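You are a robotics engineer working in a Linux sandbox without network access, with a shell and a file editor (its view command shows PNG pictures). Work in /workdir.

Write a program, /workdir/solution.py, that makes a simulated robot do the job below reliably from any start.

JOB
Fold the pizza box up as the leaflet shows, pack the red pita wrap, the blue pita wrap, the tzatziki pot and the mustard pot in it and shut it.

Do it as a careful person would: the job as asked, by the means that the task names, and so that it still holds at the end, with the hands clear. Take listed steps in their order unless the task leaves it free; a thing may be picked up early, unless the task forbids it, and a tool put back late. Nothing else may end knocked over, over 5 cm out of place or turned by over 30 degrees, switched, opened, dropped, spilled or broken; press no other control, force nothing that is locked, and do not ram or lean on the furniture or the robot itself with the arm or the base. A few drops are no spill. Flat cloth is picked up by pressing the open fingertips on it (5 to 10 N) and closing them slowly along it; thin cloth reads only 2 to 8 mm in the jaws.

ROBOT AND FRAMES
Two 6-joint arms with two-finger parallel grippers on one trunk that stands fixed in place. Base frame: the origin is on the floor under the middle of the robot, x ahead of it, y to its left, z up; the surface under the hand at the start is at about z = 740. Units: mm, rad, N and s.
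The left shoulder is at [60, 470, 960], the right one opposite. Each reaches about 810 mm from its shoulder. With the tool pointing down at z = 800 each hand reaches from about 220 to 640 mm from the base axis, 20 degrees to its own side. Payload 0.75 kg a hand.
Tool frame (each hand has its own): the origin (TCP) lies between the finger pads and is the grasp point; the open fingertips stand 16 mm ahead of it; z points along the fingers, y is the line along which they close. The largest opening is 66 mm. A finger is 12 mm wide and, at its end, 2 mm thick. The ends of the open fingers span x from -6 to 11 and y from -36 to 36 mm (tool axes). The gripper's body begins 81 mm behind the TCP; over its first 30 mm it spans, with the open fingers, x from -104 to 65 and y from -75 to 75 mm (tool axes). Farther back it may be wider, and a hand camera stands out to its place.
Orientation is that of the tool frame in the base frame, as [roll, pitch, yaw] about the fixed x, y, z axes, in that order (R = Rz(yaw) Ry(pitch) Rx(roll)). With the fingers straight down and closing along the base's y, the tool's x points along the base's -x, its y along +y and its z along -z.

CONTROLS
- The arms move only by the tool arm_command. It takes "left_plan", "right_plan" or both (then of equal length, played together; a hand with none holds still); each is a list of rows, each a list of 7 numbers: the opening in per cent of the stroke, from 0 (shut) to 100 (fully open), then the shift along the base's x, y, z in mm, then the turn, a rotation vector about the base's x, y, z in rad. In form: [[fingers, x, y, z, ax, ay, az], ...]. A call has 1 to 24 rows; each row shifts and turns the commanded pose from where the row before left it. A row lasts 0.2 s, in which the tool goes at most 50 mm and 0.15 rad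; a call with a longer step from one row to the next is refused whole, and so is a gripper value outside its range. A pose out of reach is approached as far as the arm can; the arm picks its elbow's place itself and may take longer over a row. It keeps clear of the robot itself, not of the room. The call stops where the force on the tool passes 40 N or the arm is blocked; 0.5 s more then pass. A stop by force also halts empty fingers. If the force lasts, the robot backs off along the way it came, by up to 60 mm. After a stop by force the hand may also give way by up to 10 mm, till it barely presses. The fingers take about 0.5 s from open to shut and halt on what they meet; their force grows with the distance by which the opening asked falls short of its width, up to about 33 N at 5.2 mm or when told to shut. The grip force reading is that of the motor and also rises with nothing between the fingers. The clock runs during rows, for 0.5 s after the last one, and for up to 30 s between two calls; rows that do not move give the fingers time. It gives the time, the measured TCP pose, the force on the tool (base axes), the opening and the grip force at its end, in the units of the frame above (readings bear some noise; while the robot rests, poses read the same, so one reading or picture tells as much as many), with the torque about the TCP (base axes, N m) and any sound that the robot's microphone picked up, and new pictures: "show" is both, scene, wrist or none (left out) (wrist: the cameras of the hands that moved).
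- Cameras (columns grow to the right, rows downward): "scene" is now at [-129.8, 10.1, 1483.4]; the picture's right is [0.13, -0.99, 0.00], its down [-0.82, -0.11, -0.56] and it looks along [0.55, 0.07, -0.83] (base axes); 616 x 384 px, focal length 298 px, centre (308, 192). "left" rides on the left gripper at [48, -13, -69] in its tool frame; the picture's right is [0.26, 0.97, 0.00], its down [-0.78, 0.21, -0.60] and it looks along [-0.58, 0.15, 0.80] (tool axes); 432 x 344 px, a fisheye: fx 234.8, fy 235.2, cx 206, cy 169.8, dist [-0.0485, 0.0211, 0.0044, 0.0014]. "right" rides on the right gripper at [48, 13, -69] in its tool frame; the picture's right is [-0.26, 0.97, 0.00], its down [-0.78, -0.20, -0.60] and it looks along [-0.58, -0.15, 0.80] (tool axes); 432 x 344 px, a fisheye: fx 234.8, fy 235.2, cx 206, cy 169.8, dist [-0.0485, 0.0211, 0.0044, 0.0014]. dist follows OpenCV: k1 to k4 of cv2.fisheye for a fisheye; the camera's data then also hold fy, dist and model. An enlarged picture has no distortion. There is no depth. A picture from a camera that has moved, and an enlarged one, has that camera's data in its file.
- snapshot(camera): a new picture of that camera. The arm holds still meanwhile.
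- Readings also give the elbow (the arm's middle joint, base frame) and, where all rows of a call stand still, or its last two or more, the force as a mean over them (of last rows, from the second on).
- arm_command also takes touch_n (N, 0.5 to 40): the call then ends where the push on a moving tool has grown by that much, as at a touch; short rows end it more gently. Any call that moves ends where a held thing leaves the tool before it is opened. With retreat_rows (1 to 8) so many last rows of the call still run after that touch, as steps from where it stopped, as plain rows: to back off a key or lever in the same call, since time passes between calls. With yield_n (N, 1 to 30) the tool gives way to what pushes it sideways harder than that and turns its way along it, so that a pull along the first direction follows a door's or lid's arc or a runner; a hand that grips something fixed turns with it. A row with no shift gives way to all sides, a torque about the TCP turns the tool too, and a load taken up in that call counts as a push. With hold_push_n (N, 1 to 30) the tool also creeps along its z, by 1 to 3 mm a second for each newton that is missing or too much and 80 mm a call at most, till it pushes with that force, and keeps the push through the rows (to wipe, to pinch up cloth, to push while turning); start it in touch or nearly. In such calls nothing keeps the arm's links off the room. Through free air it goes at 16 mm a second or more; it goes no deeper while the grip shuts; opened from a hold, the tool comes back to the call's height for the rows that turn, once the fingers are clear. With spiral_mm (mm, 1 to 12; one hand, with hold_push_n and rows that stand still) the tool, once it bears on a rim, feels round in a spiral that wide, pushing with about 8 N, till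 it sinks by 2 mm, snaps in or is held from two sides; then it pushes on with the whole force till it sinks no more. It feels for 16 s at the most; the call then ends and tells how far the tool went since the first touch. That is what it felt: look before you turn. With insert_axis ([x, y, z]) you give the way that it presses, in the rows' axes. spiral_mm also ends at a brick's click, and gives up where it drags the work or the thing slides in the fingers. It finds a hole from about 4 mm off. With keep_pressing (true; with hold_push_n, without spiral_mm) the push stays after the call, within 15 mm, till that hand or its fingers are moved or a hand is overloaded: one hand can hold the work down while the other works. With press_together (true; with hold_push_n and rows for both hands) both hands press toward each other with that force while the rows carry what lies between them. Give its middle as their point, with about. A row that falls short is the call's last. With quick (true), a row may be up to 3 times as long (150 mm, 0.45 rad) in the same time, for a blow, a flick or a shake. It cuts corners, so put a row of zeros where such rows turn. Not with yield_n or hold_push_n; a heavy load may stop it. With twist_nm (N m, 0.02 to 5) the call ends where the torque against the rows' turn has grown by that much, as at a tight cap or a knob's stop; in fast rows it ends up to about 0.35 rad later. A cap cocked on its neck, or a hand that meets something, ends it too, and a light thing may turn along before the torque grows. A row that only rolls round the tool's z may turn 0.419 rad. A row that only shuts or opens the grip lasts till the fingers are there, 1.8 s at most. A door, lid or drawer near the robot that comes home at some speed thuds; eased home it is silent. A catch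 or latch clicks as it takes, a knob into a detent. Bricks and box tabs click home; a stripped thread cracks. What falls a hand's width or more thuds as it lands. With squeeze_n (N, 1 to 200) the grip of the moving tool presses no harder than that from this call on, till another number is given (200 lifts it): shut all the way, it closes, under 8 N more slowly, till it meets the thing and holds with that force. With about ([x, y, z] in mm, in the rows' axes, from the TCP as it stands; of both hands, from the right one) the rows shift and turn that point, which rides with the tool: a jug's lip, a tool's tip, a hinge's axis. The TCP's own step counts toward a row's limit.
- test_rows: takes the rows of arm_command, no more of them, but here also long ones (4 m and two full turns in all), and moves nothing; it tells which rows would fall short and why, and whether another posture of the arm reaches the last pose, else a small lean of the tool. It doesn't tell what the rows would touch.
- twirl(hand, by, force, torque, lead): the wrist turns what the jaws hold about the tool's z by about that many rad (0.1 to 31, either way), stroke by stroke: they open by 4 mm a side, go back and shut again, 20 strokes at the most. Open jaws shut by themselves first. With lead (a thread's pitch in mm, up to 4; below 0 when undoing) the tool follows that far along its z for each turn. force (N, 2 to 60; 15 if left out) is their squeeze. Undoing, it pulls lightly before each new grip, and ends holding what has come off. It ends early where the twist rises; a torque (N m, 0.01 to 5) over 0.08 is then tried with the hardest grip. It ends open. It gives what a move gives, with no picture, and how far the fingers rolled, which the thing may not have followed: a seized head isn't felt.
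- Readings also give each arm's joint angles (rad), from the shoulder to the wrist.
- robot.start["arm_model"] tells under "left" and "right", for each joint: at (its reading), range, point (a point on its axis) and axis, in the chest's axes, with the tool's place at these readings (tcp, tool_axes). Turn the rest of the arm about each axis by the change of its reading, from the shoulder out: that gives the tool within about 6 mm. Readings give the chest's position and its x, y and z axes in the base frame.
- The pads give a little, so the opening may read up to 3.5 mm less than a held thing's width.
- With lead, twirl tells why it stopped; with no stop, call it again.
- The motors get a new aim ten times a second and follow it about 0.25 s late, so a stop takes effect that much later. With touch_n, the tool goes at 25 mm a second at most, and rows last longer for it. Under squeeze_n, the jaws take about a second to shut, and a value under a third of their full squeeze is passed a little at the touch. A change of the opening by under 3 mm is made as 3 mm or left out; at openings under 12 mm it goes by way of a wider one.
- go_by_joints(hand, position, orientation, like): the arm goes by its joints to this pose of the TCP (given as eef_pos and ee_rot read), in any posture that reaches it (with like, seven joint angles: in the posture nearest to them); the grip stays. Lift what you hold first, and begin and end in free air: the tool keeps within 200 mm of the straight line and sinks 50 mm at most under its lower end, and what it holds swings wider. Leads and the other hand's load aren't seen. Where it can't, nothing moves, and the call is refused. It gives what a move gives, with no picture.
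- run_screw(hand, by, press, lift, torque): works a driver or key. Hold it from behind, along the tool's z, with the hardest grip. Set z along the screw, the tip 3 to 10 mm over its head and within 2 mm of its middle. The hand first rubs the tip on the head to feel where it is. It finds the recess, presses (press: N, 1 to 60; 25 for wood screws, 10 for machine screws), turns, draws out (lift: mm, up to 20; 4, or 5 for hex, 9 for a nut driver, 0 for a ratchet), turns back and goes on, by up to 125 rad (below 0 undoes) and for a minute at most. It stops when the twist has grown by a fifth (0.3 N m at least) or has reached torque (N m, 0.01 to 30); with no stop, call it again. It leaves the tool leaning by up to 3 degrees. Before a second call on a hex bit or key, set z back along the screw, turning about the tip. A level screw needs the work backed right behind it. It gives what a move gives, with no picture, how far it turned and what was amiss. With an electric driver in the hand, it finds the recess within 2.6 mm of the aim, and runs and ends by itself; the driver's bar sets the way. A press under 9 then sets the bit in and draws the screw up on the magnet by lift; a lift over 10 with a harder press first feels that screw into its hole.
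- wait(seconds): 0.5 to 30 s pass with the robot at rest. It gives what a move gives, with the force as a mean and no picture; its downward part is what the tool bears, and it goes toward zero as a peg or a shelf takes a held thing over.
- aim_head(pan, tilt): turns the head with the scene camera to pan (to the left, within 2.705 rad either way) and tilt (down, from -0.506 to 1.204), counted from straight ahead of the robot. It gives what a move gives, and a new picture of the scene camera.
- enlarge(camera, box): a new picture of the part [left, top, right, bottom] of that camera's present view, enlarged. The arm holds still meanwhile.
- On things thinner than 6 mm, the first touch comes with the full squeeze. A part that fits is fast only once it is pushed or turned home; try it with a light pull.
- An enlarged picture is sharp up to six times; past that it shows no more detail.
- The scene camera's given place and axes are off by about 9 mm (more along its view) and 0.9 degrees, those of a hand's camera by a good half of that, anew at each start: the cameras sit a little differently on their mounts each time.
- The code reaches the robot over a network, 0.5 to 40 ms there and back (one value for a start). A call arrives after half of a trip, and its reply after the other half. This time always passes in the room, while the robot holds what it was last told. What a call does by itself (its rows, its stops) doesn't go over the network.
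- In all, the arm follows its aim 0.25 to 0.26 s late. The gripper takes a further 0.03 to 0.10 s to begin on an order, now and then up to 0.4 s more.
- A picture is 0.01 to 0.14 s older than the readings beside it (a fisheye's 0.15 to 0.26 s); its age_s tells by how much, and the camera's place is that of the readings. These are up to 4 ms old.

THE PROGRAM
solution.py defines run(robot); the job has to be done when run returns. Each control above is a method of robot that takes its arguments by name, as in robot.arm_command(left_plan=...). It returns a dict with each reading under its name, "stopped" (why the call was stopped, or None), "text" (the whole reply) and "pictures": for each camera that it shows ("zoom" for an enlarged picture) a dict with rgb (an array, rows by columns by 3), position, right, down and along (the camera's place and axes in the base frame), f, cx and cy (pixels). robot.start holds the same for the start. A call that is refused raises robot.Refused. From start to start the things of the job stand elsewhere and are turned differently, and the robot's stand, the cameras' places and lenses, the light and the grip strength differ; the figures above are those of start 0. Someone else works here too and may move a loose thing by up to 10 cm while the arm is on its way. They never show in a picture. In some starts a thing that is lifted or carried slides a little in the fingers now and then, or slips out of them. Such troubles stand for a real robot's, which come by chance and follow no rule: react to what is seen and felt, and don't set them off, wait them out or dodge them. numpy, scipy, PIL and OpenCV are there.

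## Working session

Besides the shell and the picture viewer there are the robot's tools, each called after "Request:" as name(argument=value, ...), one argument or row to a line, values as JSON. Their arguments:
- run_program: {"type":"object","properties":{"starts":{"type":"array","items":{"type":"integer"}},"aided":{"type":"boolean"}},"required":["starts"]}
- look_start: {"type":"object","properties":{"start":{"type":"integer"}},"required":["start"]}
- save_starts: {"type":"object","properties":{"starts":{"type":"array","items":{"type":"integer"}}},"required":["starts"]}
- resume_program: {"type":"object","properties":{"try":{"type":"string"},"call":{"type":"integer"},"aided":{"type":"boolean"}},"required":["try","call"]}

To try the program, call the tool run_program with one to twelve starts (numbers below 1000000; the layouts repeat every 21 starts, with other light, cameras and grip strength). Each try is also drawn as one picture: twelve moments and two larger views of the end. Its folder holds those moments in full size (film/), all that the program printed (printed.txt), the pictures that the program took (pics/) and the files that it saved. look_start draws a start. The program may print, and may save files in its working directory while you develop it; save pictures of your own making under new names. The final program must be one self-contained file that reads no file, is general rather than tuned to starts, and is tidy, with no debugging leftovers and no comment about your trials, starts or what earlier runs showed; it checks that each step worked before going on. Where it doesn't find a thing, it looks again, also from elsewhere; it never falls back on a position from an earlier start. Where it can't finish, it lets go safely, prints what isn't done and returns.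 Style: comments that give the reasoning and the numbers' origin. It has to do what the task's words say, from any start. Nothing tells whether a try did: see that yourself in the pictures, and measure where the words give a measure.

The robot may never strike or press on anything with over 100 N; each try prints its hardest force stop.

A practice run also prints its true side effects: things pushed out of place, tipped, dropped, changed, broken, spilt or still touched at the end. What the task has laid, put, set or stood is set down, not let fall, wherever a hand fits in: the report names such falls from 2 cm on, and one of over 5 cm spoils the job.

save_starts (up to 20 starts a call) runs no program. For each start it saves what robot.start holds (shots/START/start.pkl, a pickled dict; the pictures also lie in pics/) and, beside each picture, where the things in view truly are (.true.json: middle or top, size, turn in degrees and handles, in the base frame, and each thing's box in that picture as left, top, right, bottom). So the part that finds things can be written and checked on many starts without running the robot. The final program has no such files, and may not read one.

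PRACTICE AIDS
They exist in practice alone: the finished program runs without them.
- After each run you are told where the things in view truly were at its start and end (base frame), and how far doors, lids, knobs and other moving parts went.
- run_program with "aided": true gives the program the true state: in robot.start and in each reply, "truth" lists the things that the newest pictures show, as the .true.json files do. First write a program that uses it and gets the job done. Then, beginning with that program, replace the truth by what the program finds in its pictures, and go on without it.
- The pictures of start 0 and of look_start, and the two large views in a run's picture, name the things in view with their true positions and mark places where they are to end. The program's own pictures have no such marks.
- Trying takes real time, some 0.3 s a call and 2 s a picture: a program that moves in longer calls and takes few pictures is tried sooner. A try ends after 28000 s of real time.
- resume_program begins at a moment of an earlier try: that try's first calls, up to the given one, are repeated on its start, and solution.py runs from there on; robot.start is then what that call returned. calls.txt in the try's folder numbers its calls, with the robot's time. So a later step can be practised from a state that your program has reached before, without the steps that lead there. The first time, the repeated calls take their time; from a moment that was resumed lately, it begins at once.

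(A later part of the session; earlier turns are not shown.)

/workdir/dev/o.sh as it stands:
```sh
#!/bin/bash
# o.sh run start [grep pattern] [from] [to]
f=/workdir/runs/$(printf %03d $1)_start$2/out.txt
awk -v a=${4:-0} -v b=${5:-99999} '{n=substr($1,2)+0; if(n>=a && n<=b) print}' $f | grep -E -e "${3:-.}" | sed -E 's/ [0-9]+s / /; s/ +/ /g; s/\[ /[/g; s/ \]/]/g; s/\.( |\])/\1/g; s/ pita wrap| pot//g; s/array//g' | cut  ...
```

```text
pack the blue pita wrap: the blue pita wrap is not under the hand
pack the blue pita wrap: the blue pita wrap is not under the hand
pack the blue pita wrap: the blue pita wrap is not under the hand
pack the blue pita wrap: the blue pita wrap is not under the hand
Not done: pack the blue pita wrap, pack the tzatziki pot, pack the mustard pot, shut the lid

start 6: the program ran to its end; ended at 1343 s after 777 calls; force stops 0; side effects: none; picture: runs/074_start6/film.png
truly, at the start (base frame, mm): pizza box middle [413.0, 148.0, 741.0], turned -171.0 degrees; red pita wrap middle [582.0, 474.0, 757.0], turned 47.0 degrees; pizza box inside top [413.0, 146.0, 743.0], turned -171.0 degrees; blue pita wrap middle [464.0, -488.0, 757.0], turned 110.0 degrees; tzatziki pot middle [393.0, 502.0, 756.0], turned 120.0 degrees; mustard pot middle [332.0, -329.0, 756.0], turned 72.0 degrees; pizza box right lid wing middle [337.0, -128.0, 741.0], turned to 0.0 degrees (shut 90.0, open 0.0); pizza box right back ear middle [308.0, -1.0, 741.0], turned to 0.0 degrees (shut 90.0, open 0.0); pizza box lid middle [452.0, -107.0, 741.0], turned to 0.0 degrees (shut 90.0, open 0.0); pizza box back wall middle [433.0, 18.0, 741.0], turned to -0.0 degrees (shut 90.0, open 0.0); pizza box lid flap middle [470.0, -227.0, 741.0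], turned to 0.0 degrees (shut 90.0, open 0.0); pizza box front wall middle [393.0, 277.0, 741.0], turned to -0.0 degrees (shut 90.0, open 0.0); pizza box wall top middle [388.0, 305.0, 741.0], turned to 0.0 degrees (shut 90.0, open 0.0); pizza box inner wall middle [384.0, 332.0, 741.0], turned to 0.0 degrees (shut 90.0, open 0.0); pizza box right front ear middle [268.0, 259.0, 741.0], turned to -0.0 degrees (shut 90.0, open 0.0); pizza box left lid wing middle [567.0, -92.0, 741.0], turned to 0.0 degrees (shut 90.0, open 0.0)
truly, at the end (base frame, mm): pizza box middle [412.0, 79.0, 741.0], turned -179.0 degrees; red pita wrap middle [463.0, 82.0, 760.0], turned 1.0 degrees; pizza box inside top [412.0, 78.0, 743.0], turned -179.0 degrees; blue pita wrap middle [464.0, -489.0, 757.0], turned 109.0 degrees; tzatziki pot middle [390.0, 549.0, 756.0], turned -110.0 degrees; mustard pot middle [331.0, -395.0, 756.0], turned 40.0 degrees; pizza box lid flap middle [415.0, -253.0, 869.0], turned to 71.7 degrees (shut 90.0, open 0.0); light bulb middle [200.0, 670.0, 1060.0], turned 90.0 degrees; pizza box right lid wing middle [321.0, -159.0, 825.0], turned to 102.4 degrees (shut 90.0, open 0.0); pizza box wall top middle [411.0, 183.0, 791.0], turned to 87.4 degrees (shut 90.0, open 0.0); pizza box lid middle [414.0, -163.0, 806.0], turned to -1.9 degrees (shut 90.0, open 0.0); pizza box front wall middle [411.0, 186.0, 766.0], turned to 89.4 degrees (shut 90.0, open 0.0); pizza box inner wall middle [411.0, 179.0, 767.0], turned to 91.7 degrees (shut 90.0, open 0.0); pizza box left lid wing middle [508.0, -157.0, 825.0], turned to 98.2 degrees (shut 90.0, open 0.0); battery charger middle [370.0, 880.0, 839.0], turned -180.0 degrees; pizza box right side middle [310.0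, 78.0, 766.0], turned to 89.7 degrees (shut 90.0, open 0.0)
truly, parts that move: pizza box right lid wing turns from 90 (shut) to 0 (open) degrees: 0 at the start, 0 to 172 on the way, 102.4 at the end; pizza box right back ear turns from 90 (shut) to 0 (open) degrees: 0 at the start, -69.5 to 148.4 on the way, 86.8 at the end; pizza box lid turns from 90 (shut) to 0 (open) degrees: 0 at the start, -1.9 to 0.2 on the way, -1.9 at the end; pizza box back wall turns from 90 (shut) to 0 (open) degrees: -0 at the start, -0.2 to 91.4 on the way, 26.9 at the end; pizza box lid flap turns from 90 (shut) to 0 (open) degrees: 0 at the start, 0 to 123.1 on the way, 71.7 at the end; pizza box front wall turns from 90 (shut) to 0 (open) degrees: -0 at the start, -0.2 to 90.6 on the way, 89.4 at the end; pizza box wall top turns from 90 (shut) to 0 (open) degrees: 0 at the start, -0.2 to 97.3 on the way, 87.4 at the end; pizza box inner wall turns from 90 (shut) to 0 (open) degrees: 0 at the start, 0 to 109.4 on the way, 91.7 at the end
fold the back wall: the tipped stands at only 1 degrees
fold the back wall: the tipped stands at only 1 degrees
pack the blue pita wrap: the box is not to be seen as expected
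pack the blue pita wrap: the box is not to be seen as expected
pack the blue pita wrap: the box is not to be seen as expected
pack the blue pita wrap: the box is not to be seen as expected
Not done: pack the blue pita wrap, pack the tzatziki pot, pack the mustard pot, shut the lid

start 10: the program ran to its end; ended at 1393 s after 805 calls; force stops 0; side effects: none; picture: runs/074_start10/film.png
truly, at the start (base frame, mm): pizza box middle [408.0, 85.0, 741.0], turned -170.0 degrees; red pita wrap middle [602.0, 453.0, 757.0], turned 82.0 degrees; pizza box inside top [408.0, 83.0, 743.0], turned -170.0 degrees; blue pita wrap middle [431.0, -432.0, 757.0], turned -120.0 degrees; tzatziki pot middle [712.0, 215.0, 756.0], turned 75.0 degrees; mustard pot middle [306.0, -360.0, 756.0], turned -164.0 degrees; pizza box front wall middle [385.0, 214.0, 741.0], turned to -0.0 degrees (shut 90.0, open 0.0); pizza box wall top middle [380.0, 242.0, 741.0], turned to 0.0 degrees (shut 90.0, open 0.0); pizza box inner wall middle [376.0, 269.0, 741.0], turned to 0.0 degrees (shut 90.0, open 0.0); pizza box right lid wing middle [338.0, -192.0, 741.0], turned to 0.0 degrees (shut 90.0, open 0.0); pizza box right back ear middle [306.0, -66.0, 741.0], turned to 0.0 degrees (shut 90.0, open 0.0); pizza box right front ear middle [261.0, 194.0, 741.0], turned to -0.0 degrees (shut 90.0, open 0.0); pizza box right side middle [283.0, 63.0, 741.0], turned to 0.0 degrees (shut 90.0, open 0.0); pizza box left front ear middle [509.0, 237.0, 741.0], turned to -0.0 degrees (shut 90.0, open 0.0); pizza box lid middle [452.0, -169.0, 741.0], turned to 0.0 degrees (shut 90.0, open 0.0); pizza box back wall middle [430.0, -44.0, 741.0], turned to -0.0 degrees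 (shut 90.0, open 0.0)
truly, at the end (base frame, mm): pizza box middle [407.0, 99.0, 741.0], turned -180.0 degrees; red pita wrap middle [458.0, 95.0, 760.0], turned -1.0 degrees; blue pita wrap middle [354.0, 93.0, 760.0], turned 180.0 degrees; tzatziki pot middle [408.0, 139.0, 759.0], turned -30.0 degrees; pizza box wall top middle [406.0, 202.0, 791.0], turned to 88.0 degrees (shut 90.0, open 0.0); pizza box front wall middle [406.0, 206.0, 766.0], turned to 89.4 degrees (shut 90.0, open 0.0); pizza box inner wall middle [406.0, 199.0, 767.0], turned to 91.2 degrees (shut 90.0, open 0.0); pizza box lid flap middle [406.0, 194.0, 764.0], turned to 85.5 degrees (shut 90.0, open 0.0); pizza box right side middle [305.0, 98.0, 766.0], turned to 89.6 degrees (shut 90.0, open 0.0); pizza box lid middle [407.0, 92.0, 787.0], turned to 94.2 degrees (shut 90.0, open 0.0); pizza box right lid wing middle [314.0, 94.0, 768.0], turned to 102.1 degrees (shut 90.0, open 0.0)
truly, parts that move: pizza box front wall turns from 90 (shut) to 0 (open) degrees: -0 at the start, -0.2 to 90.6 on the way, 89.4 at the end; pizza box wall top turns from 90 (shut) to 0 (open) degrees: 0 at the start, -0.7 to 97.3 on the way, 88 at the end; pizza box inner wall turns from 90 (shut) to 0 (open) degrees: 0 at the start, -0.2 to 109.4 on the way, 91.2 at the end; pizza box right lid wing turns from 90 (shut) to 0 (open) degrees: 0 at the start, 0 to 172 on the way, 102.1 at the end; pizza box right back ear turns from 90 (shut) to 0 (open) degrees: 0 at the start, -70.6 to 146.3 on the way, 89.5 at the end; pizza box right front ear turns from 90 (shut) to 0 (open) degrees: -0 at the start, -70.6 to 131.3 on the way, 89.6 at the end; pizza box right side turns from 90 (shut) to 0 (open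) degrees: 0 at the start, 0 to 158.4 on the way, 89.6 at the end; pizza box left front ear turns from 90 (shut) to 0 (open) degrees: -0 at the start, -78.9 to 139.6 on the way, 89.6 at the end
fold the back wall: the tipped stands at only 1 degrees
pack the red pita wrap: the red pita wrap is not under the hand

start 0: the program ran to its end; ended at 809 s after 463 calls; force stops 1, the hardest at 48 N; side effects: none; picture: runs/074_start0/film.png
truly, at the start (base frame, mm): pizza box middle [401.0, 93.0, 741.0], turned 143.0 degrees; red pita wrap middle [251.0, 479.0, 757.0], turned -18.0 degrees; pizza box inside top [400.0, 91.0, 743.0], turned 143.0 degrees; blue pita wrap middle [415.0, -390.0, 757.0], turned 120.0 degrees; tzatziki pot middle [436.0, 506.0, 756.0], turned -3.0 degrees; mustard pot middle [263.0, -275.0, 756.0], turned -131.0 degrees; pizza box inner wall middle [514.0, 241.0, 741.0], turned to 0.0 degrees (shut 90.0, open 0.0); pizza box wall top middle [497.0, 219.0, 741.0], turned to 0.0 degrees (shut 90.0, open 0.0); pizza box right front ear middle [381.0, 274.0, 741.0], turned to 0.0 degrees (shut 90.0, open 0.0); pizza box back wall middle [322.0, -12.0, 741.0], turned to -0.0 degrees (shut 90.0, open 0.0); pizza box front wall middle [481.0, 197.0, 741.0], turned to -0.0 degrees (shut 90.0, open 0.0); pizza box left back ear middle [423.0, -88.0, 741.0], turned to 0.0 degrees (shut 90.0, open 0.0); pizza box lid middle [246.0, -113.0, 741.0], turned to -0.0 degrees (shut 90.0, open 0.0); pizza box left lid wing middle [337.0, -186.0, 741.0], turned to 0.0 degrees (shut 90.0, open 0.0); pizza box left side middle [502.0, 16.0, 741.0], turned to 0.0 degrees (shut 90.0, open 0.0); pizza box right back ear middle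 [222.0, 64.0, 741.0], turned to 0.0 degrees (shut 90.0, open 0.0)
truly, at the end (base frame, mm): pizza box middle [398.0, 106.0, 741.0], turned -179.0 degrees; red pita wrap middle [251.0, 479.0, 757.0], turned -18.0 degrees; pizza box inside top [398.0, 105.0, 743.0], turned -179.0 degrees; blue pita wrap middle [415.0, -390.0, 757.0], turned 120.0 degrees; tzatziki pot middle [441.0, 553.0, 756.0], turned -24.0 degrees; mustard pot middle [286.0, -393.0, 756.0], turned 98.0 degrees; pizza box wall top middle [396.0, 244.0, 783.0], turned to 50.1 degrees (shut 90.0, open 0.0); pizza box inner wall middle [397.0, 224.0, 801.0], turned to 40.9 degrees (shut 90.0, open 0.0); pizza box lid flap middle [402.0, -273.0, 742.0], turned to 0.2 degrees (shut 90.0, open 0.0); pizza box front wall middle [397.0, 229.0, 760.0], turned to 50.0 degrees (shut 90.0, open 0.0); pizza box right front ear middle [325.0, 209.0, 765.0], turned to 88.5 degrees (shut 90.0, open 0.0); pizza box left front ear middle [468.0, 211.0, 765.0], turned to 88.5 degrees (shut 90.0, open 0.0); pizza box right lid wing middle [284.0, -156.0, 742.0], turned to 0.3 degrees (shut 90.0, open 0.0); pizza box lid middle [401.0, -151.0, 741.0], turned to -0.0 degrees (shut 90.0, open 0.0); pizza box right side middle [297.0, 105.0, 766.0], turned to 91.9 degrees (shut 90.0, open 0.0); pizza box left lid wing middle [517.0, -153.0, 742.0], turned to 0.3 degrees (shut 90.0, open 0.0)
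truly, parts that move: pizza box inner wall turns from 90 (shut) to 0 (open) degrees: 0 at the start, -0.1 to 98 on the way, 40.9 at the end; pizza box wall top turns from 90 (shut) to 0 (open) degrees: 0 at the start, -0.1 to 97.1 on the way, 50.1 at the end; pizza box right front ear turns from 90 (shut) to 0 (open) degrees: 0 at the start, -74.1 to 135.6 on the way, 88.5 at the end; pizza box back wall turns from 90 (shut) to 0 (open) degrees: -0 at the start, -0 to 0.7 on the way, 0 at the end; pizza box front wall turns from 90 (shut) to 0 (open) degrees: -0 at the start, -0.2 to 90.6 on the way, 50 at the end; pizza box left back ear turns from 90 (shut) to 0 (open) degrees: 0 at the start, -78.9 to 150.5 on the way, 88.5 at the end; pizza box lid turns from 90 (shut) to 0 (open) degrees: -0 at the start, -0.5 to -0 on the way, -0 at the end; pizza box left lid wing turns from 90 (shut) to 0 (open) degrees: 0 at the start, 0 to 0.4 on the way, 0.3 at the end
roll the front wall over: stopped in row 6 (left hand): the held thing left the tool; the commanded pose is now the measured one
roll the front wall over: the box was moved
roll the front wall over: the inner wall does not go home
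roll the front wall over: stopped in row 4 (left hand): the force on the tool passed its limit at 48 N (the readings are from after the stop); the commanded pose is now the measured one
Not done: roll the front wall over, latch the tabs, fold the back wall, lift the lid flap, lift the far wing, lift the near wing, fold the far wing, fold the near wing, fold the lid flap, lower the tray, pack the red pita wrap, pack the blue pita wrap, pack the tzatziki pot, pack the mustard pot, shut the lid

start 1: the program ran to its end; ended at 1264 s after 712 calls; force stops 0; side effects: none; picture: runs/074_start1/film.png
truly, at the start (base frame, mm): pizza box middle [468.0, 98.0, 741.0], turned 149.0 degrees; red pita wrap middle [672.0, 244.0, 757.0], turned 9.0 degrees; pizza box inside top [467.0, 96.0, 743.0], turned 149.0 degrees; blue pita wrap middle [317.0, -441.0, 757.0], turned 15.0 degrees; tzatziki pot middle [515.0, 508.0, 756.0], turned 150.0 degrees; mustard pot middle [538.0, -319.0, 756.0], turned -138.0 degrees; pizza box right lid wing middle [233.0, -65.0, 741.0], turned to 0.0 degrees (shut 90.0, open 0.0); pizza box lid middle [334.0, -122.0, 741.0], turned to 0.0 degrees (shut 90.0, open 0.0); pizza box right back ear middle [292.0, 51.0, 741.0], turned to 0.0 degrees (shut 90.0, open 0.0); pizza box right side middle [360.0, 163.0, 741.0], turned to 0.0 degrees (shut 90.0, open 0.0); pizza box lid flap middle [271.0, -226.0, 741.0], turned to 0.0 degrees (shut 90.0, open 0.0); pizza box back wall middle [400.0, -14.0, 741.0], turned to -0.0 degrees (shut 90.0, open 0.0); pizza box left lid wing middle [432.0, -185.0, 741.0], turned to 0.0 degrees (shut 90.0, open 0.0); pizza box right front ear middle [428.0, 276.0, 741.0], turned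 to -0.0 degrees (shut 90.0, open 0.0); pizza box left back ear middle [508.0, -79.0, 741.0], turned to 0.0 degrees (shut 90.0, open 0.0); pizza box front wall middle [536.0, 210.0, 741.0], turned to -0.0 degrees (shut 90.0, open 0.0)
truly, at the end (base frame, mm): pizza box middle [407.0, 89.0, 741.0], turned 178.0 degrees; red pita wrap middle [457.0, 86.0, 760.0], turned 178.0 degrees; pizza box inside top [407.0, 87.0, 743.0], turned 178.0 degrees; blue pita wrap middle [320.0, -447.0, 757.0], turned 12.0 degrees; tzatziki pot middle [515.0, 508.0, 756.0], turned 150.0 degrees; mustard pot middle [525.0, -396.0, 756.0], turned -130.0 degrees; pizza box lid flap middle [395.0, -249.0, 858.0], turned to 71.3 degrees (shut 90.0, open 0.0); pizza box wall top middle [410.0, 193.0, 791.0], turned to 89.4 degrees (shut 90.0, open 0.0); pizza box front wall middle [410.0, 196.0, 766.0], turned to 89.4 degrees (shut 90.0, open 0.0); pizza box inner wall middle [410.0, 189.0, 767.0], turned to 89.7 degrees (shut 90.0, open 0.0); pizza box right lid wing middle [306.0, -149.0, 819.0], turned to 102.4 degrees (shut 90.0, open 0.0); pizza box lid middle [398.0, -156.0, 800.0], turned to -1.7 degrees (shut 90.0, open 0.0); pizza box left lid wing middle [493.0, -155.0, 819.0], turned to 98.1 degrees (shut 90.0, open 0.0); pizza box right side middle [305.0, 93.0, 766.0], turned to 89.3 degrees (shut 90.0, open 0.0); battery charger middle [370.0, 880.0, 839.0], turned -180.0 degrees
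truly, parts that move: pizza box right lid wing turns from 90 (shut) to 0 (open) degrees: 0 at the start, 0 to 172 on the way, 102.4 at the end; pizza box lid turns from 90 (shut) to 0 (open) degrees: 0 at the start, -1.7 to 0.3 on the way, -1.7 at the end; pizza box right back ear turns from 90 (shut) to 0 (open) degrees: 0 at the start, -74.2 to 142.2 on the way, 83.4 at the end; pizza box right side turns from 90 (shut) to 0 (open) degrees: 0 at the start, 0 to 159.5 on the way, 89.3 at the end; pizza box lid flap turns from 90 (shut) to 0 (open) degrees: 0 at the start, 0 to 122.6 on the way, 71.3 at the end; pizza box back wall turns from 90 (shut) to 0 (open) degrees: -0 at the start, -0.5 to 91.3 on the way, 23.9 at the end; pizza box left lid wing turns from 90 (shut) to 0 (open) degrees: 0 at the start, 0 to 165.5 on the way, 98.1 at the end; pizza box right front ear turns from 90 (shut) to 0 (open) degrees: -0 at the start, -74.2 to 129.7 on the way, 89.6 at the end
pack the blue pita wrap: the box is not to be seen as expected
pack the blue pita wrap: the box is not to be seen as expected
pack the blue pita wrap: the box is not to be seen as expected
pack the blue pita wrap: the box is not to be seen as expected
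Not done: pack the blue pita wrap, pack the tzatziki pot, pack the mustard pot, shut the lid

start 19: the program ran to its end; ended at 1471 s after 857 calls; force stops 0; side effects: none; picture: runs/074_start19/film.png
truly, at the start (base frame, mm): pizza box middle [435.0, 197.0, 741.0], turned 152.0 degrees; red pita wrap middle [514.0, 484.0, 757.0], turned 130.0 degrees; pizza box inside top [434.0, 196.0, 743.0], turned 152.0 degrees; blue pita wrap middle [682.0, -397.0, 757.0], turned 4.0 degrees; tzatziki pot middle [310.0, 435.0, 756.0], turned 20.0 degrees; mustard pot middle [315.0, -333.0, 756.0], turned -50.0 degrees; pizza box front wall middle [496.0, 313.0, 741.0], turned to -0.0 degrees (shut 90.0, open 0.0); pizza box wall top middle [509.0, 338.0, 741.0], turned to -0.0 degrees (shut 90.0, open 0.0); pizza box right front ear middle [385.0, 373.0, 741.0], turned to -0.0 degrees (shut 90.0, open 0.0); pizza box inner wall middle [522.0, 362.0, 741.0], turned to 0.0 degrees (shut 90.0, open 0.0); pizza box right side middle [323.0, 256.0, 741.0], turned to 0.0 degrees (shut 90.0, open 0.0); pizza box left front ear middle [608.0, 255.0, 741.0], turned to -0.0 degrees (shut 90.0, open 0.0); pizza box left side middle [547.0, 138.0, 741.0], turned to 0.0 degrees (shut 90.0, open 0.0); pizza box back wall middle [374.0, 81.0, 741.0], turned to -0.0 degrees (shut 90.0, open 0.0); pizza box right back ear middle [263.0, 140.0, 741.0], turned to 0.0 degrees (shut 90.0, open 0.0); pizza box lid middle [315.0, -30.0, 741.0], turned to 0.0 degrees (shut 90.0, open 0.0)
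truly, at the end (base frame, mm): pizza box middle [410.0, 89.0, 741.0], turned 179.0 degrees; tzatziki pot middle [411.0, 127.0, 759.0], turned 65.0 degrees; pizza box wall top middle [412.0, 192.0, 791.0], turned to 88.4 degrees (shut 90.0, open 0.0); pizza box front wall middle [412.0, 195.0, 766.0], turned to 89.4 degrees (shut 90.0, open 0.0); pizza box inner wall middle [412.0, 188.0, 767.0], turned to 90.8 degrees (shut 90.0, open 0.0); pizza box lid flap middle [412.0, 184.0, 764.0], turned to 85.5 degrees (shut 90.0, open 0.0); pizza box right side middle [308.0, 91.0, 766.0], turned to 89.6 degrees (shut 90.0, open 0.0); pizza box right lid wing middle [317.0, 87.0, 768.0], turned to 102.1 degrees (shut 90.0, open 0.0); pizza box lid middle [410.0, 82.0, 787.0], turned to 94.3 degrees (shut 90.0, open 0.0)
truly, parts that move: pizza box front wall turns from 90 (shut) to 0 (open) degrees: -0 at the start, -0.2 to 90.6 on the way, 89.4 at the end; pizza box wall top turns from 90 (shut) to 0 (open) degrees: -0 at the start, -0.1 to 97.5 on the way, 88.4 at the end; pizza box right front ear turns from 90 (shut) to 0 (open) degrees: -0 at the start, -75.6 to 134.9 on the way, 89.6 at the end; pizza box inner wall turns from 90 (shut) to 0 (open) degrees: 0 at the start, -0.2 to 109.2 on the way, 90.8 at the end; pizza box right side turns from 90 (shut) to 0 (open) degrees: 0 at the start, 0 to 159.9 on the way, 89.6 at the end; pizza box left front ear turns from 90 (shut) to 0 (open) degrees: -0 at the start, -78.9 to 133.4 on the way, 89.6 at the end; pizza box left side turns from 90 (shut) to 0 (open) degrees: 0 at the start, 0 to 161.5 on the way, 89.7 at the end; pizza box back wall turns from 90 (shut) to 0 (open) degrees: -0 at the start, -0.1 to 91.4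 on the way, 87.6 at the end
lift the near wing: the near wing stands at only -2 degrees

start 11: the program ran to its end; ended at 1367 s after 791 calls; force stops 0; side effects: none; picture: runs/074_start11/film.png
truly, at the start (base frame, mm): pizza box middle [415.0, 114.0, 741.0], turned 170.0 degrees; red pita wrap middle [405.0, 453.0, 757.0], turned 175.0 degrees; pizza box inside top [414.0, 113.0, 743.0], turned 170.0 degrees; blue pita wrap middle [396.0, -459.0, 757.0], turned 44.0 degrees; tzatziki pot middle [617.0, 306.0, 756.0], turned -23.0 degrees; mustard pot middle [651.0, -441.0, 756.0], turned 7.0 degrees; pizza box lid middle [371.0, -139.0, 741.0], turned to 0.0 degrees (shut 90.0, open 0.0); pizza box lid flap middle [351.0, -259.0, 741.0], turned to 0.0 degrees (shut 90.0, open 0.0); pizza box left lid wing middle [485.0, -162.0, 741.0], turned to 0.0 degrees (shut 90.0, open 0.0); pizza box right lid wing middle [256.0, -123.0, 741.0], turned to 0.0 degrees (shut 90.0, open 0.0); pizza box back wall middle [393.0, -15.0, 741.0], turned to -0.0 degrees (shut 90.0, open 0.0); pizza box left back ear middle [517.0, -36.0, 741.0], turned to 0.0 degrees (shut 90.0, open 0.0); pizza box right side middle [290.0, 136.0, 741.0], turned to 0.0 degrees (shut 90.0, open 0.0); pizza box right back ear middle [268.0, 7.0, 741.0], turned to 0.0 degrees (shut 90.0, open 0.0); pizza box right front ear middle [313.0, 266.0, 741.0], turned to -0.0 degrees (shut 90.0, open 0.0); pizza box front wall middle [437.0, 244.0, 741.0], turned to -0.0 degrees (shut 90.0, open 0.0)
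truly, at the end (base frame, mm): pizza box middle [410.0, 97.0, 741.0], turned 179.0 degrees; red pita wrap middle [464.0, 96.0, 760.0], turned 0.0 degrees; tzatziki pot middle [415.0, 136.0, 759.0], turned -100.0 degrees; mustard pot middle [414.0, 52.0, 759.0], turned -61.0 degrees; pizza box wall top middle [411.0, 201.0, 791.0], turned to 88.5 degrees (shut 90.0, open 0.0); pizza box front wall middle [411.0, 204.0, 766.0], turned to 89.4 degrees (shut 90.0, open 0.0); pizza box inner wall middle [411.0, 197.0, 767.0], turned to 90.7 degrees (shut 90.0, open 0.0); pizza box lid flap middle [411.0, 193.0, 764.0], turned to 85.5 degrees (shut 90.0, open 0.0); pizza box right side middle [309.0, 98.0, 766.0], turned to 89.6 degrees (shut 90.0, open 0.0); battery charger middle [370.0, 880.0, 839.0], turned -180.0 degrees; pizza box lid middle [410.0, 90.0, 787.0], turned to 94.3 degrees (shut 90.0, open 0.0); pizza box right lid wing middle [317.0, 94.0, 768.0], turned to 101.1 degrees (shut 90.0, open 0.0)
truly, parts that move: pizza box lid turns from 90 (shut) to 0 (open) degrees: 0 at the start, -1.8 to 94.3 on the way, 94.3 at the end; pizza box lid flap turns from 90 (shut) to 0 (open) degrees: 0 at the start, 0 to 123.8 on the way, 85.5 at the end; pizza box left lid wing turns from 90 (shut) to 0 (open) degrees: 0 at the start, 0 to 159.9 on the way, 94.6 at the end; pizza box right lid wing turns from 90 (shut) to 0 (open) degrees: 0 at the start, 0 to 170.6 on the way, 101.1 at the end; pizza box back wall turns from 90 (shut) to 0 (open) degrees: -0 at the start, -1 to 90.7 on the way, 87.6 at the end; pizza box left back ear turns from 90 (shut) to 0 (open) degrees: 0 at the start, -78.9 to 148.5 on the way, 89.4 at the end; pizza box right side turns from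 90 (shut) to 0 (open) degrees: 0 at the start, 0 to 159.8 on the way, 89.6 at the end; pizza box right back ear turns from 90 (shut) to 0 (open) degrees: 0 at the start, -75.1 to 144.6 on the way, 89.4 at the end

start 12: the program ran to its end; ended at 537 s after 337 calls; force stops 4, the hardest at 51 N; side effects: none; picture: runs/074_start12/film.png
truly, at the start (base frame, mm): pizza box middle [438.0, 43.0, 741.0], turned -177.0 degrees; red pita wrap middle [658.0, 427.0, 757.0], turned 61.0 degrees; pizza box inside top [438.0, 42.0, 743.0], turned -177.0 degrees; blue pita wrap middle [367.0, -406.0, 757.0], turned -104.0 degrees; tzatziki pot middle [384.0, 376.0, 756.0], turned 171.0 degrees; mustard pot middle [596.0, -437.0, 756.0], turned 27.0 degrees; pizza box right front ear middle [304.0, 168.0, 741.0], turned to -0.0 degrees (shut 90.0, open 0.0); pizza box right back ear middle [320.0, -95.0, 741.0], turned to 0.0 degrees (shut 90.0, open 0.0); pizza box right side middle [312.0, 36.0, 741.0], turned to 0.0 degrees (shut 90.0, open 0.0); pizza box front wall middle [430.0, 174.0, 741.0], turned to -0.0 degrees (shut 90.0, open 0.0); pizza box wall top middle [429.0, 202.0, 741.0], turned to 0.0 degrees (shut 90.0, open 0.0); pizza box right lid wing middle [337.0, -224.0, 741.0], turned to 0.0 degrees (shut 90.0, open 0.0); pizza box inner wall middle [427.0, 230.0, 741.0], turned to 0.0 degrees (shut 90.0, open 0.0); pizza box back wall middle [446.0, -88.0, 741.0], turned to -0.0 degrees (shut 90.0, open 0.0); pizza box lid middle [453.0, -214.0, 741.0], turned to 0.0 degrees (shut 90.0, open 0.0); pizza box left front ear middle [556.0, 183.0, 741.0], turned to -0.0 degrees (shut 90.0, open 0.0)
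truly, at the end (base frame, mm): pizza box middle [401.0, 144.0, 741.0], turned -180.0 degrees; red pita wrap middle [658.0, 427.0, 757.0], turned 61.0 degrees; pizza box inside top [401.0, 143.0, 743.0], turned -180.0 degrees; blue pita wrap middle [367.0, -406.0, 757.0], turned -104.0 degrees; tzatziki pot middle [527.0, 431.0, 756.0], turned 159.0 degrees; mustard pot middle [596.0, -437.0, 756.0], turned 27.0 degrees; pizza box inner wall middle [400.0, 331.0, 742.0], turned to -0.0 degrees (shut 90.0, open 0.0); pizza box wall top middle [400.0, 304.0, 742.0], turned to -0.1 degrees (shut 90.0, open 0.0); pizza box right front ear middle [325.0, 255.0, 768.0], turned to 74.4 degrees (shut 90.0, open 0.0); pizza box front wall middle [400.0, 276.0, 742.0], turned to 0.2 degrees (shut 90.0, open 0.0); light bulb middle [200.0, 720.0, 1060.0], turned 90.0 degrees; pizza box lid flap middle [402.0, -234.0, 742.0], turned to 0.2 degrees (shut 90.0, open 0.0); pizza box left front ear middle [522.0, 271.0, 764.0], turned to -37.3 degrees (shut 90.0, open 0.0); pizza box right side middle [297.0, 144.0, 766.0], turned to 85.4 degrees (shut 90.0, open 0.0); pizza box right lid wing middle [285.0, -117.0, 742.0], turned to 0.2 degrees (shut 90.0, open 0.0); pizza box left side middle [505.0, 145.0, 766.0], turned to 83.1 degrees (shut 90.0, open 0.0)
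truly, parts that move: pizza box right front ear turns from 90 (shut) to 0 (open) degrees: -0 at the start, -77.6 to 127 on the way, 74.4 at the end; pizza box right back ear turns from 90 (shut) to 0 (open) degrees: 0 at the start, -77.5 to 0.2 on the way, -43.5 at the end; pizza box right side turns from 90 (shut) to 0 (open) degrees: 0 at the start, 0 to 160.6 on the way, 85.4 at the end; pizza box front wall turns from 90 (shut) to 0 (open) degrees: -0 at the start, -0 to 0.5 on the way, 0.2 at the end; pizza box wall top turns from 90 (shut) to 0 (open) degrees: 0 at the start, -0.1 to 0 on the way, -0.1 at the end; pizza box right lid wing turns from 90 (shut) to 0 (open) degrees: 0 at the start, 0 to 0.3 on the way, 0.2 at the end; pizza box inner wall turns from 90 (shut) to 0 (open) degrees: 0 at the start, 0 to 0 on the way, -0 at the end; pizza box back wall turns from 90 (shut) to 0 (open) degrees: -0 at the start, -0 to 0.4 on the way, 0 at the end
fold the far front ear: stopped in row 3 (left hand): the force on the tool passed its limit at 43 N (the readings are from after the stop); the commanded pose is now the measured one
fold the far front ear: stopped in row 4 (left hand): the force on the tool passed its limit at 44 N (the readings are from after the stop); the commanded pose is now the measured one
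fold the far front ear: stopped in row 4 (left hand): the force on the tool passed its limit at 41 N (the readings are from after the stop); the commanded pose is now the measured one
fold the far front ear: stopped in row 4 (left hand): the force on the tool passed its limit at 51 N (the readings are from after the stop); the commanded pose is now the measured one
Not done: fold the far front ear, fold the near back ear, fold the far back ear, raise the front wall, roll the front wall over, latch the tabs, fold the back wall, lift the lid flap, lift the far wing, lift the near wing, fold the far wing, fold the near wing, fold the lid flap, lower the tray, pack the red pita wrap, pack the blue pita wrap, pack the tzatziki pot, pack the mustard pot, shut the lid
```

```bash
cd /workdir; for s in 15 6 1; do echo "--- $s"; n=$(grep -n '== lower the tray' runs/074_start$s/out.txt | head -1 | cut -d'#' -f2 | cut -d' ' -f1); bash dev/o.sh 74 $s . $n | grep -v lowered | head -24 | cut -c1-150; done
```

```text
--- 15
#611 look! [403.6 93.6 1.2] q=0.68 Lflap=70 FBear=90/112 NBear=90/112
#611 == lower the tray
#614 landed ('right', ([-1.8, -1.1, -1.6]))
#623 look! [406.6 95.1 1] q=0.66 [0.6 4.1 -0] Bwall=23
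#623 == pack the red
#624 look [406.9 94.9 1] q=0.67 [0.9 3.9 -0]
#626 find red [587.7 432.9 359.9] 1.0 err [0.7 6.9] -0 z=757.0 tilt=0
#629 wrist red left (0, 0) 184.5 [-15.4 -3.5 -180.9] 0.9 err [-14.7 3.4] -1 z=757.0 tilt=0
#631 landed ('left', ([-1.1, 0.5, -4.6]))
#634 grip 38.8 [2.4 0.9 4.5]
#635 grip 38.8 [0.8 -2.5 1.9]
#636 look [406.9 94.9 1] q=0.10 [68.9 41.9 -16]
#638 look [338.5 58.3 17.1] q=0.71 [0.5 5.3 0.1]
#641 grip 35.7 [-1.6 -0.2 -1]
#645 look [338.5 58.3 17.1] q=0.03 [61.5 65.3 17.1]
#647 look [306 -18 -6.9] q=0.34 [29 -11 -6.9]
#647 SETBACK pack the red the box is not to be seen as expected
#648 == pack the red
#649 look [306 -18 -6.9] q=0.35 [29 -11 -6.9]
#651 look [276.3 -3.2 0.3] q=0.64 [-0.7 3.8 0.3]
#653 look [276.7 -3.3 0.1] q=0.70 [-0.3 3.7 0.1]
#657 wall grip 8.5
#658 look [276.9 -6.5 0.1] q=0.77 [-0.1 -1.5 0.1]
#663 look [413 80 0] q=0.54 [-1 2 0]
--- 6
#643 look! [399.9 99.3 1.7] q=0.68 Lflap=70 FBear=90/113 NBear=90/113
#643 == lower the tray
#655 look! [404 101.1 0.9] q=0.69 [1 4.1 -0.1] Bwall=23
#655 == pack the red
#656 look [404.2 101 1.5] q=0.70 [1.2 4 0.5]
#658 look [404.1 100.7 0.8] q=0.70 [1.1 3.7 -0.2]
#662 wall grip 8.6
#663 look [404.1 98.7 1.4] q=0.60 [1.1 0.7 0.4]
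#667 look [412.5 83 0.4] q=0.66 [0.5 4 -0.6]
#669 find red [578.6 472.3 144.5] 0.8 err [-3.4 -1.7] 7 z=757.0 tilt=0
#672 wrist red left (0, 0) 184.0 [2 -0.2 -7.4] 0.5 err [-1.3 -1.9] 0 z=757.0 tilt=0
#677 grip 39.0 [3.2 0.4 5.3]
#678 grip 39.0 [1.8 -0.2 2.3]
#679 look [411.6 83 0.6] q=0.61 [-0.4 4 -0.4]
#682 grip 39.0 [1.1 1.1 1.4]
#686 look [412.9 82.9 0.5] q=0.64 [0.9 3.9 -0.5]
#688 find red [461.9 60 276.6] 0.9 err [-1.1 -22] 6 z=760.0 tilt=0
#688 == pack the blue
#689 look [412.7 82.9 0.4] q=0.66 [0.7 3.9 -0.6]
#691 find blue [463.7 -484 199.4] 0.9 err [-0.3 4] -1 z=757.0 tilt=0
#694 wrist blue right (20, 0) 158.5 [-0.6 -1.8 0.9] 1.0 err [-0.9 2.1] 0 z=757.0 tilt=0
#699 grip 39.4 [2.9 0.2 3.6]
#701 grip 39.2 [0.2 2.6 2.7]
#702 look [412.7 82.9 0.4] q=0.50 [0.7 3.9 -0.6]
--- 1
#597 look! [405.5 91.5 -1.1] q=0.71 Lflap=70 FBear=90/111 NBear=90/111
#597 == lower the tray
#609 look! [409.4 92.5 -1.9] q=0.79 [2.4 3.5 0.1] Bwall=21
#609 == pack the red
#610 look [409.4 92.5 -1.8] q=0.78 [2.4 3.5 0.2]
#612 find red [576.8 433.8 180.3] 0.9 err [3.8 6.8] 1 z=757.0 tilt=0
#615 wrist red left (0, 0) 184.5 [-6 0.4 -1.8] 0.9 err [-2.2 7.1] -0 z=757.0 tilt=0
#617 landed ('left', ([2.8, 0.3, 2.6]))
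#620 grip 39.4 [-0.8 -0.3 1.1]
#621 grip 39.4 [-2.8 -2 -0.8]
#622 look [408.2 92.6 -1.7] q=0.73 [1.2 3.6 0.3]
#625 grip 39.4 [-0.1 -1.3 0.9]
#629 look [409.1 92.6 -1.9] q=0.78 [2.1 3.6 0.1]
#631 find red [459.7 89.5 267.6] 1.0 err [2.7 3.5] -0 z=760.0 tilt=0
#631 == pack the blue
#632 look [409.6 92.5 -1.8] q=0.72 [2.6 3.5 0.2]
#634 find blue [323.6 -443.7 106.3] 0.9 err [6.6 -2.7] 1 z=757.0 tilt=0
#637 wrist blue right (20, 0) 148.6 [-0.1 5.1 -1] 1.0 err [6.4 2.4] 0 z=757.0 tilt=0
#642 grip 39.4 [2.9 0.4 1.2]
#643 grip 39.4 [1.7 2.7 1.1]
#644 look [409.6 92.5 -1.8] q=0.50 [2.6 3.5 0.2]
#646 look [408 90 -1.8] q=0.47 [1 1 0.2]
#646 SETBACK pack the blue the box is not to be seen as expected
#651 == pack the blue
```

```bash
cd /workdir && python3 dev/qm.py 74 6:702 1:644 15:663 15:636; bash dev/o.sh 74 15 . 663 690 | cut -c1-120;  bash dev/o.sh 74 6 . 702 730 | cut -c1-120
```

```text
6 702 q=0.52 {'x': 412, 'y': 83, 'yaw': 0, 'Fwing': 96, 'Nwing': 103, 'Lflap': 66, 'Bwall': 23, 'lid': 2} {'Bwall': 27}
1 644 q=0.51 {'x': 409, 'y': 93, 'yaw': -1, 'Fwing': 98, 'Nwing': 103, 'Lflap': 66, 'Bwall': 19, 'lid': 2} {'Bwall': 24}
15 663 q=0.60 {'x': 413, 'y': 82, 'yaw': 0, 'Fwing': 96, 'Nwing': 103, 'Lflap': 65, 'Bwall': 26, 'lid': 1} {'Lflap': 72, 'Nwing': 102, 'lid': -2, 'Fwing': 102}
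15 636 q=0.10 {'x': 403, 'y': 78, 'yaw': 1, 'Fwing': 104, 'Nwing': 102, 'Lflap': 72, 'Bwall': 24, 'lid': 3} {'Bwall': 29}
#663 look [413 80 0] q=0.54 [-1 2 0]
#665 look [413.4 81.8 0.1] q=0.58 [-0.6 3.8 0.1]
#667 find red [545.9 86.3 259] 0.6 err [8.9 5.3] -11 z=761.0 tilt=44
#670 wrist red left (-15, -10) 47.4 [-8.6 3.2 -169.5] 1.0 err [0.3 8.5] -0 z=761.0 tilt=44
#672 landed ('left', ([-11.6, 1.1, -25.7]))
#675 grip 38.8 [11.4 1.1 24.1]
#676 grip 38.4 [14.2 -1.7 38.5]
#677 look [413.4 81.8 0.1] q=0.11 
#679 look [342 63 -3.9] q=0.37 
#679 SETBACK pack the red the box is not to be seen as expected
#684 == pack the red
#685 look [342 63 -3.9] q=0.08 [-61 -16 -4.9]
#687 look [402.5 83.3 1] q=0.61 [-0.5 4.3 -0]
#689 find red [542.7 86.9 271.6] 0.5 err [13.7 4.9] -0 z=761.0 tilt=44
#702 look [412.7 82.9 0.4] q=0.50 [0.7 3.9 -0.6]
#704 look [411 81 0.4] q=0.53 [-1 2 -0.6]
#704 SETBACK pack the blue the box is not to be seen as expected
#710 == pack the blue
#711 look [412.6 82.9 0.5] q=0.67 [0.6 3.9 -0.5]
#713 find blue [463.8 -484.8 199.1] 0.9 err [-0.2 4.2] -1 z=757.0 tilt=0
#716 wrist blue right (20, 0) 158.5 [-0.5 -1.4 0.8] 1.0 err [-0.8 2.7] -0 z=757.0 tilt=0
#721 grip 39.4 [4.5 0.3 3.9]
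#723 grip 39.4 [1.6 3.7 2.6]
#724 look [412.6 82.9 0.5] q=0.51 [0.6 3.9 -0.5]
#726 look [411 81 0.5] q=0.51 [-1 2 -0.5]
#726 SETBACK pack the blue the box is not to be seen as expected
```

View /workdir/v/a.png

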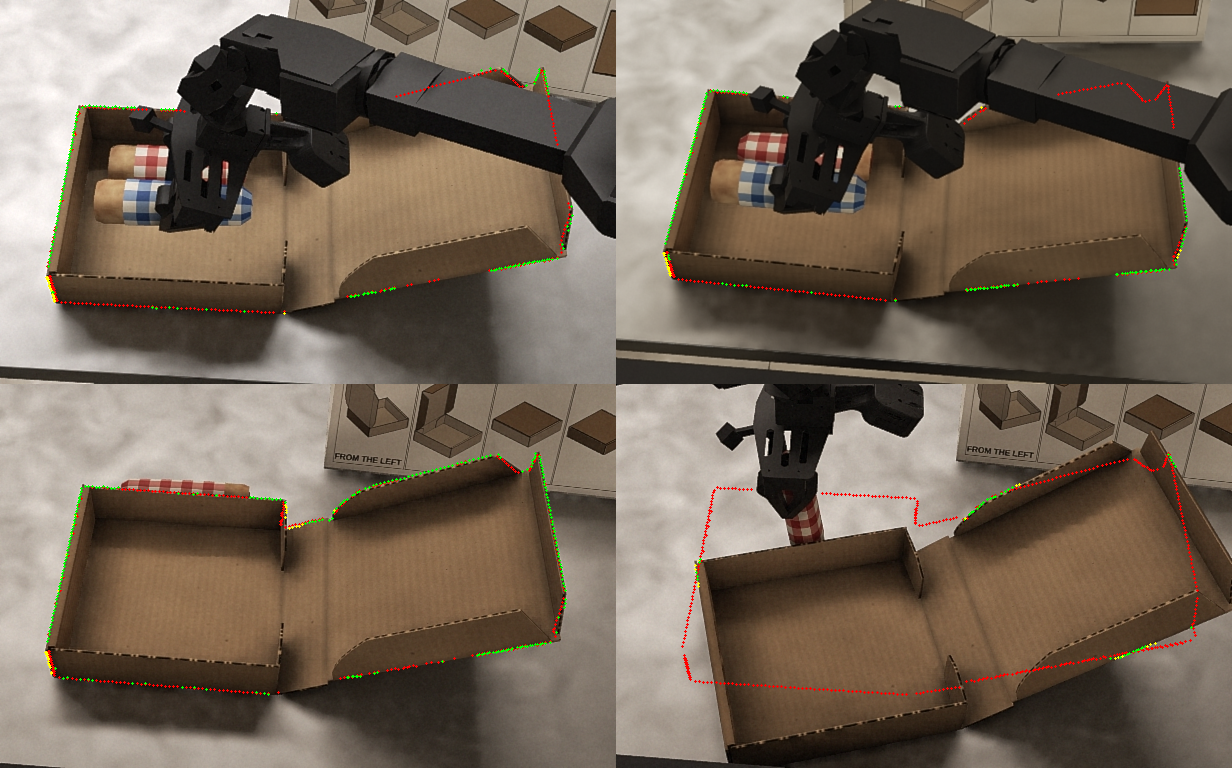

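```bash
cd /workdir && cat dev/lib.py; bash dev/o.sh 74 2 'blue' | cut -c1-130 | tail -9; bash dev/o.sh 74 10 'red' | cut -c1-130 | tail -9;  for s in 7 15 2 6 10 0 1 19 11 12; do bash dev/o.sh 74 $s 'wrist (red|blue)' | sed "s/^/$s /" | cut -c1-120; done
```

```text
import pickle,json,glob,sys,time,os
for _f in ('a_geometry','b_vision','b_wares'): exec(open(f'/workdir/src/{_f}.py').read())
np.set_printoptions(precision=2,suppress=True,linewidth=200)
def overlay(pic,st,col=(0,0,255)):
    im=pic.data['rgb'].copy(); pose=pic.pose(st)
    for n,(f,p,R) in faces(st,pose[0]).items():
        cv2.polylines(im,[np.round(np.clip(pic.project(p,pose),-2000,3000)*16).astype(np.int32)],True,col,1,cv2.LINE_AA,4)
    return im
def montage(ims,cols,f='/workdir/v/a.png'):
    from PIL import Image
    ims=[np.dstack([i]*3) if i.ndim==2 else i for i in ims]; ims=[i if i.dtype==np.uint8 else (np.clip(i,0,1)*255).astype('u1') for i in ims]
    w=max(i.shape[1] for i in ims); h=max(i.shape[0] for i in ims); M=np.zeros((h*((len(ims)+cols-1)//cols),w*cols,3),'u1')
    for i,im in enumerate(ims): M[h*(i//cols):h*(i//cols)+im.shape[0],w*(i%cols):w*(i%cols)+im.shape[1]]=im
    Image.fromarray(M).save(f)
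LAY=pickle.load(open('/workdir/dev/lay.pkl','rb'))
def tname(n):
    return n.replace('pizza box ','').replace('left','far').replace('right','near').replace('lid wing','wing')
def short(n): return ''.join(w[0] for w in n.split()[:-1]).upper()+n.split()[-1]
def load(r,s):
    L=pickle.load(open(f'/workdir/runs/{r:03d}_start{s}/log.pkl','rb')); return L
def pic_at(r,s,n,L=None):
    L=L or load(r,s); M=pickle.load(open(f'/workdir/runs/{r:03d}_start{s}/marks.pkl','rb'))
    k=max(k for k in M if k!='scene'); w=pickle.loads(M[k])[4]
    e=L[n-1]; c,d=next(iter(e['r']['pictures'].items())); rep=next(x['r'] for x in L[n-1::-1] if x and 'left_eef_pos' in x['r']) if c not in('zoom','scene') else None
    P=Picture('scene' if c in('zoom','scene') else c,d,rep).balance(w['white'] if rep is None else w['hand_white'][c])
    T={tname(x['name']):x for x in e['r'].get('truth') or []}
    return P,dict(e['state']),T
#785 SETBACK pack the blue the blue is not under the hand
#787 == pack the blue
#790 find blue [559 -425.3 205.3] 1.0 err [-1 -2.3] -2 z=757.0 tilt=0
#793 wrist blue right (-25, -5) 127.1 [22.8 28.9 183.2] 0.3 err [21.8 26.6] 1 z=757.0 tilt=0
#793 SETBACK pack the blue the blue is not under the hand
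#795 == pack the blue
#798 find blue [559.1 -425 205] 1.0 err [-0.9 -2] -2 z=757.0 tilt=0
#801 wrist blue right (-25, -5) 127.3 [23.3 27.3 -178.2] 0.3 err [22.3 25.2] -0 z=757.0 tilt=0
#801 SETBACK pack the blue the blue is not under the hand
#649 lowered Iwall=90 Wtop=89 Fwall=89 Nwing=102 FFear=90 NBear=86 Bwall=27 FBear=89 Fwing=100
#653 == pack the red
#656 find red [608.2 454.4 172.4] 1.0 err [6.2 1.4] 0 z=757.0 tilt=0
#659 wrist red left (0, 0) 183.3 None 0.0 
#659 SETBACK pack the red the red is not under the hand
#661 == pack the red
#664 find red [666.5 511.8 174.8] 0.8 err [7.5 -0.2] 4 z=757.0 tilt=0
#667 wrist red left (-10, -5) 154.6 [-10.9 3 -1.8] 0.8 err [-3.4 2.8] 2 z=757.0 tilt=0
#683 find red [462.2 95.2 87.7] 0.9 err [4.2 -0.8] -2 z=760.0 tilt=0
7 #105 wrist blue right (-10, 0) 225.7 [5.4 2.3 0.3] 0.9 err [3.4 5.1] 2 z=757.0 tilt=0
7 #693 wrist red left (0, 0) 177.0 [2.7 -0.9 -3.3] 1.0 err [0 6.5] -2 z=757.0 tilt=0
7 #707 wrist red left (0, 0) 183.1 [0.1 -0.9 -1.1] 0.9 err [-1.8 4.4] -1 z=757.0 tilt=0
7 #731 wrist blue right (20, 0) 155.2 [-1.4 -1.7 -0.5] 1.0 err [-0.5 1.3] -0 z=757.0 tilt=0
7 #755 wrist blue right (20, 0) 155.2 [-0.5 -1.7 359.4] 1.0 err [0.4 1.4] -0 z=757.0 tilt=0
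15 #102 wrist red left (-10, 0) 222.6 [-9.9 2.8 -181.3] 0.8 err [-8.6 6.7] -2 z=757.0 tilt=0
15 #629 wrist red left (0, 0) 184.5 [-15.4 -3.5 -180.9] 0.9 err [-14.7 3.4] -1 z=757.0 tilt=0
15 #670 wrist red left (-15, -10) 47.4 [-8.6 3.2 -169.5] 1.0 err [0.3 8.5] -0 z=761.0 tilt=44
15 #692 wrist red left (15, 5) 72.3 [-14.9 -7 0.9] 0.7 err [-1.2 -2.1] 1 z=761.0 tilt=44
2 #755 wrist red left (-15, -15) 69.8 [-1.9 -6.1 3.2] 0.7 err [-2.6 -10.1] 7 z=757.0 tilt=0
2 #777 wrist blue right (-25, -5) 127.2 [21.9 27.2 -177.6] 0.3 err [20.7 24.9] 1 z=757.0 tilt=0
2 #785 wrist blue right (-25, -5) 127.4 [23.9 24.4 -179.4] 0.3 err [22.8 22.5] -1 z=757.0 tilt=0
2 #793 wrist blue right (-25, -5) 127.1 [22.8 28.9 183.2] 0.3 err [21.8 26.6] 1 z=757.0 tilt=0
2 #801 wrist blue right (-25, -5) 127.3 [23.3 27.3 -178.2] 0.3 err [22.3 25.2] -0 z=757.0 tilt=0
6 #672 wrist red left (0, 0) 184.0 [2 -0.2 -7.4] 0.5 err [-1.3 -1.9] 0 z=757.0 tilt=0
6 #694 wrist blue right (20, 0) 158.5 [-0.6 -1.8 0.9] 1.0 err [-0.9 2.1] 0 z=757.0 tilt=0
6 #716 wrist blue right (20, 0) 158.5 [-0.5 -1.4 0.8] 1.0 err [-0.8 2.7] -0 z=757.0 tilt=0
6 #738 wrist blue right (20, 0) 158.5 [-0.4 -1.6 0.5] 1.0 err [-0.7 1.9] -1 z=757.0 tilt=0
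6 #760 wrist blue right (20, 0) 158.5 [-0.5 -1.7 0.8] 1.0 err [-1.5 2.2] 0 z=757.0 tilt=0
10 #659 wrist red left (0, 0) 183.3 None 0.0 
10 #667 wrist red left (-10, -5) 154.6 [-10.9 3 -1.8] 0.8 err [-3.4 2.8] 2 z=757.0 tilt=0
10 #689 wrist blue right (-25, -5) 128.7 [-5.4 3.9 -360.1] 1.0 err [-6.3 0.6] -0 z=757.0 tilt=0
1 #105 wrist red left (30, 10) 99.7 [0.4 0.9 -2.2] 1.0 err [0.6 7.4] -1 z=757.0 tilt=0
1 #615 wrist red left (0, 0) 184.5 [-6 0.4 -1.8] 0.9 err [-2.2 7.1] -0 z=757.0 tilt=0
1 #637 wrist blue right (20, 0) 148.6 [-0.1 5.1 -1] 1.0 err [6.4 2.4] 0 z=757.0 tilt=0
1 #657 wrist blue right (20, 0) 148.6 [0.2 4.7 -1] 1.0 err [7.1 2.3] 0 z=757.0 tilt=0
1 #677 wrist blue right (20, 0) 148.5 [-0.1 5 -0.9] 1.0 err [6.5 2.6] 1 z=757.0 tilt=0
1 #697 wrist blue right (20, 0) 148.4 [-0.1 4.9 -0.8] 1.0 err [6.4 2] -0 z=757.0 tilt=0
19 #102 wrist red left (0, 0) 236.0 [-10.3 -9.6 0.3] 1.0 err [-3 2.3] -1 z=757.0 tilt=0
19 #729 wrist red left (0, 0) 185.6 [2.5 -3.7 -1.9] 1.0 err [-0.6 0.9] -1 z=757.0 tilt=0
19 #752 wrist blue right (-30, -20) -81.2 [2.2 -5.5 -3.2] 0.9 err [2 -7.7] 0 z=757.0 tilt=0
11 #105 wrist red left (0, 0) 233.6 [0 -5 1.5] 0.9 err [-6.2 -1.9] -1 z=757.0 tilt=0
11 #667 wrist red left (0, 0) 184.8 [-3 -2.2 0.2] 1.0 err [-4.1 -0.9] -0 z=757.0 tilt=0
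11 #689 wrist blue right (20, 0) 143.7 [-6.1 7.2 -2.1] 1.0 err [-4.8 -2.6] -0 z=757.0 tilt=0
```

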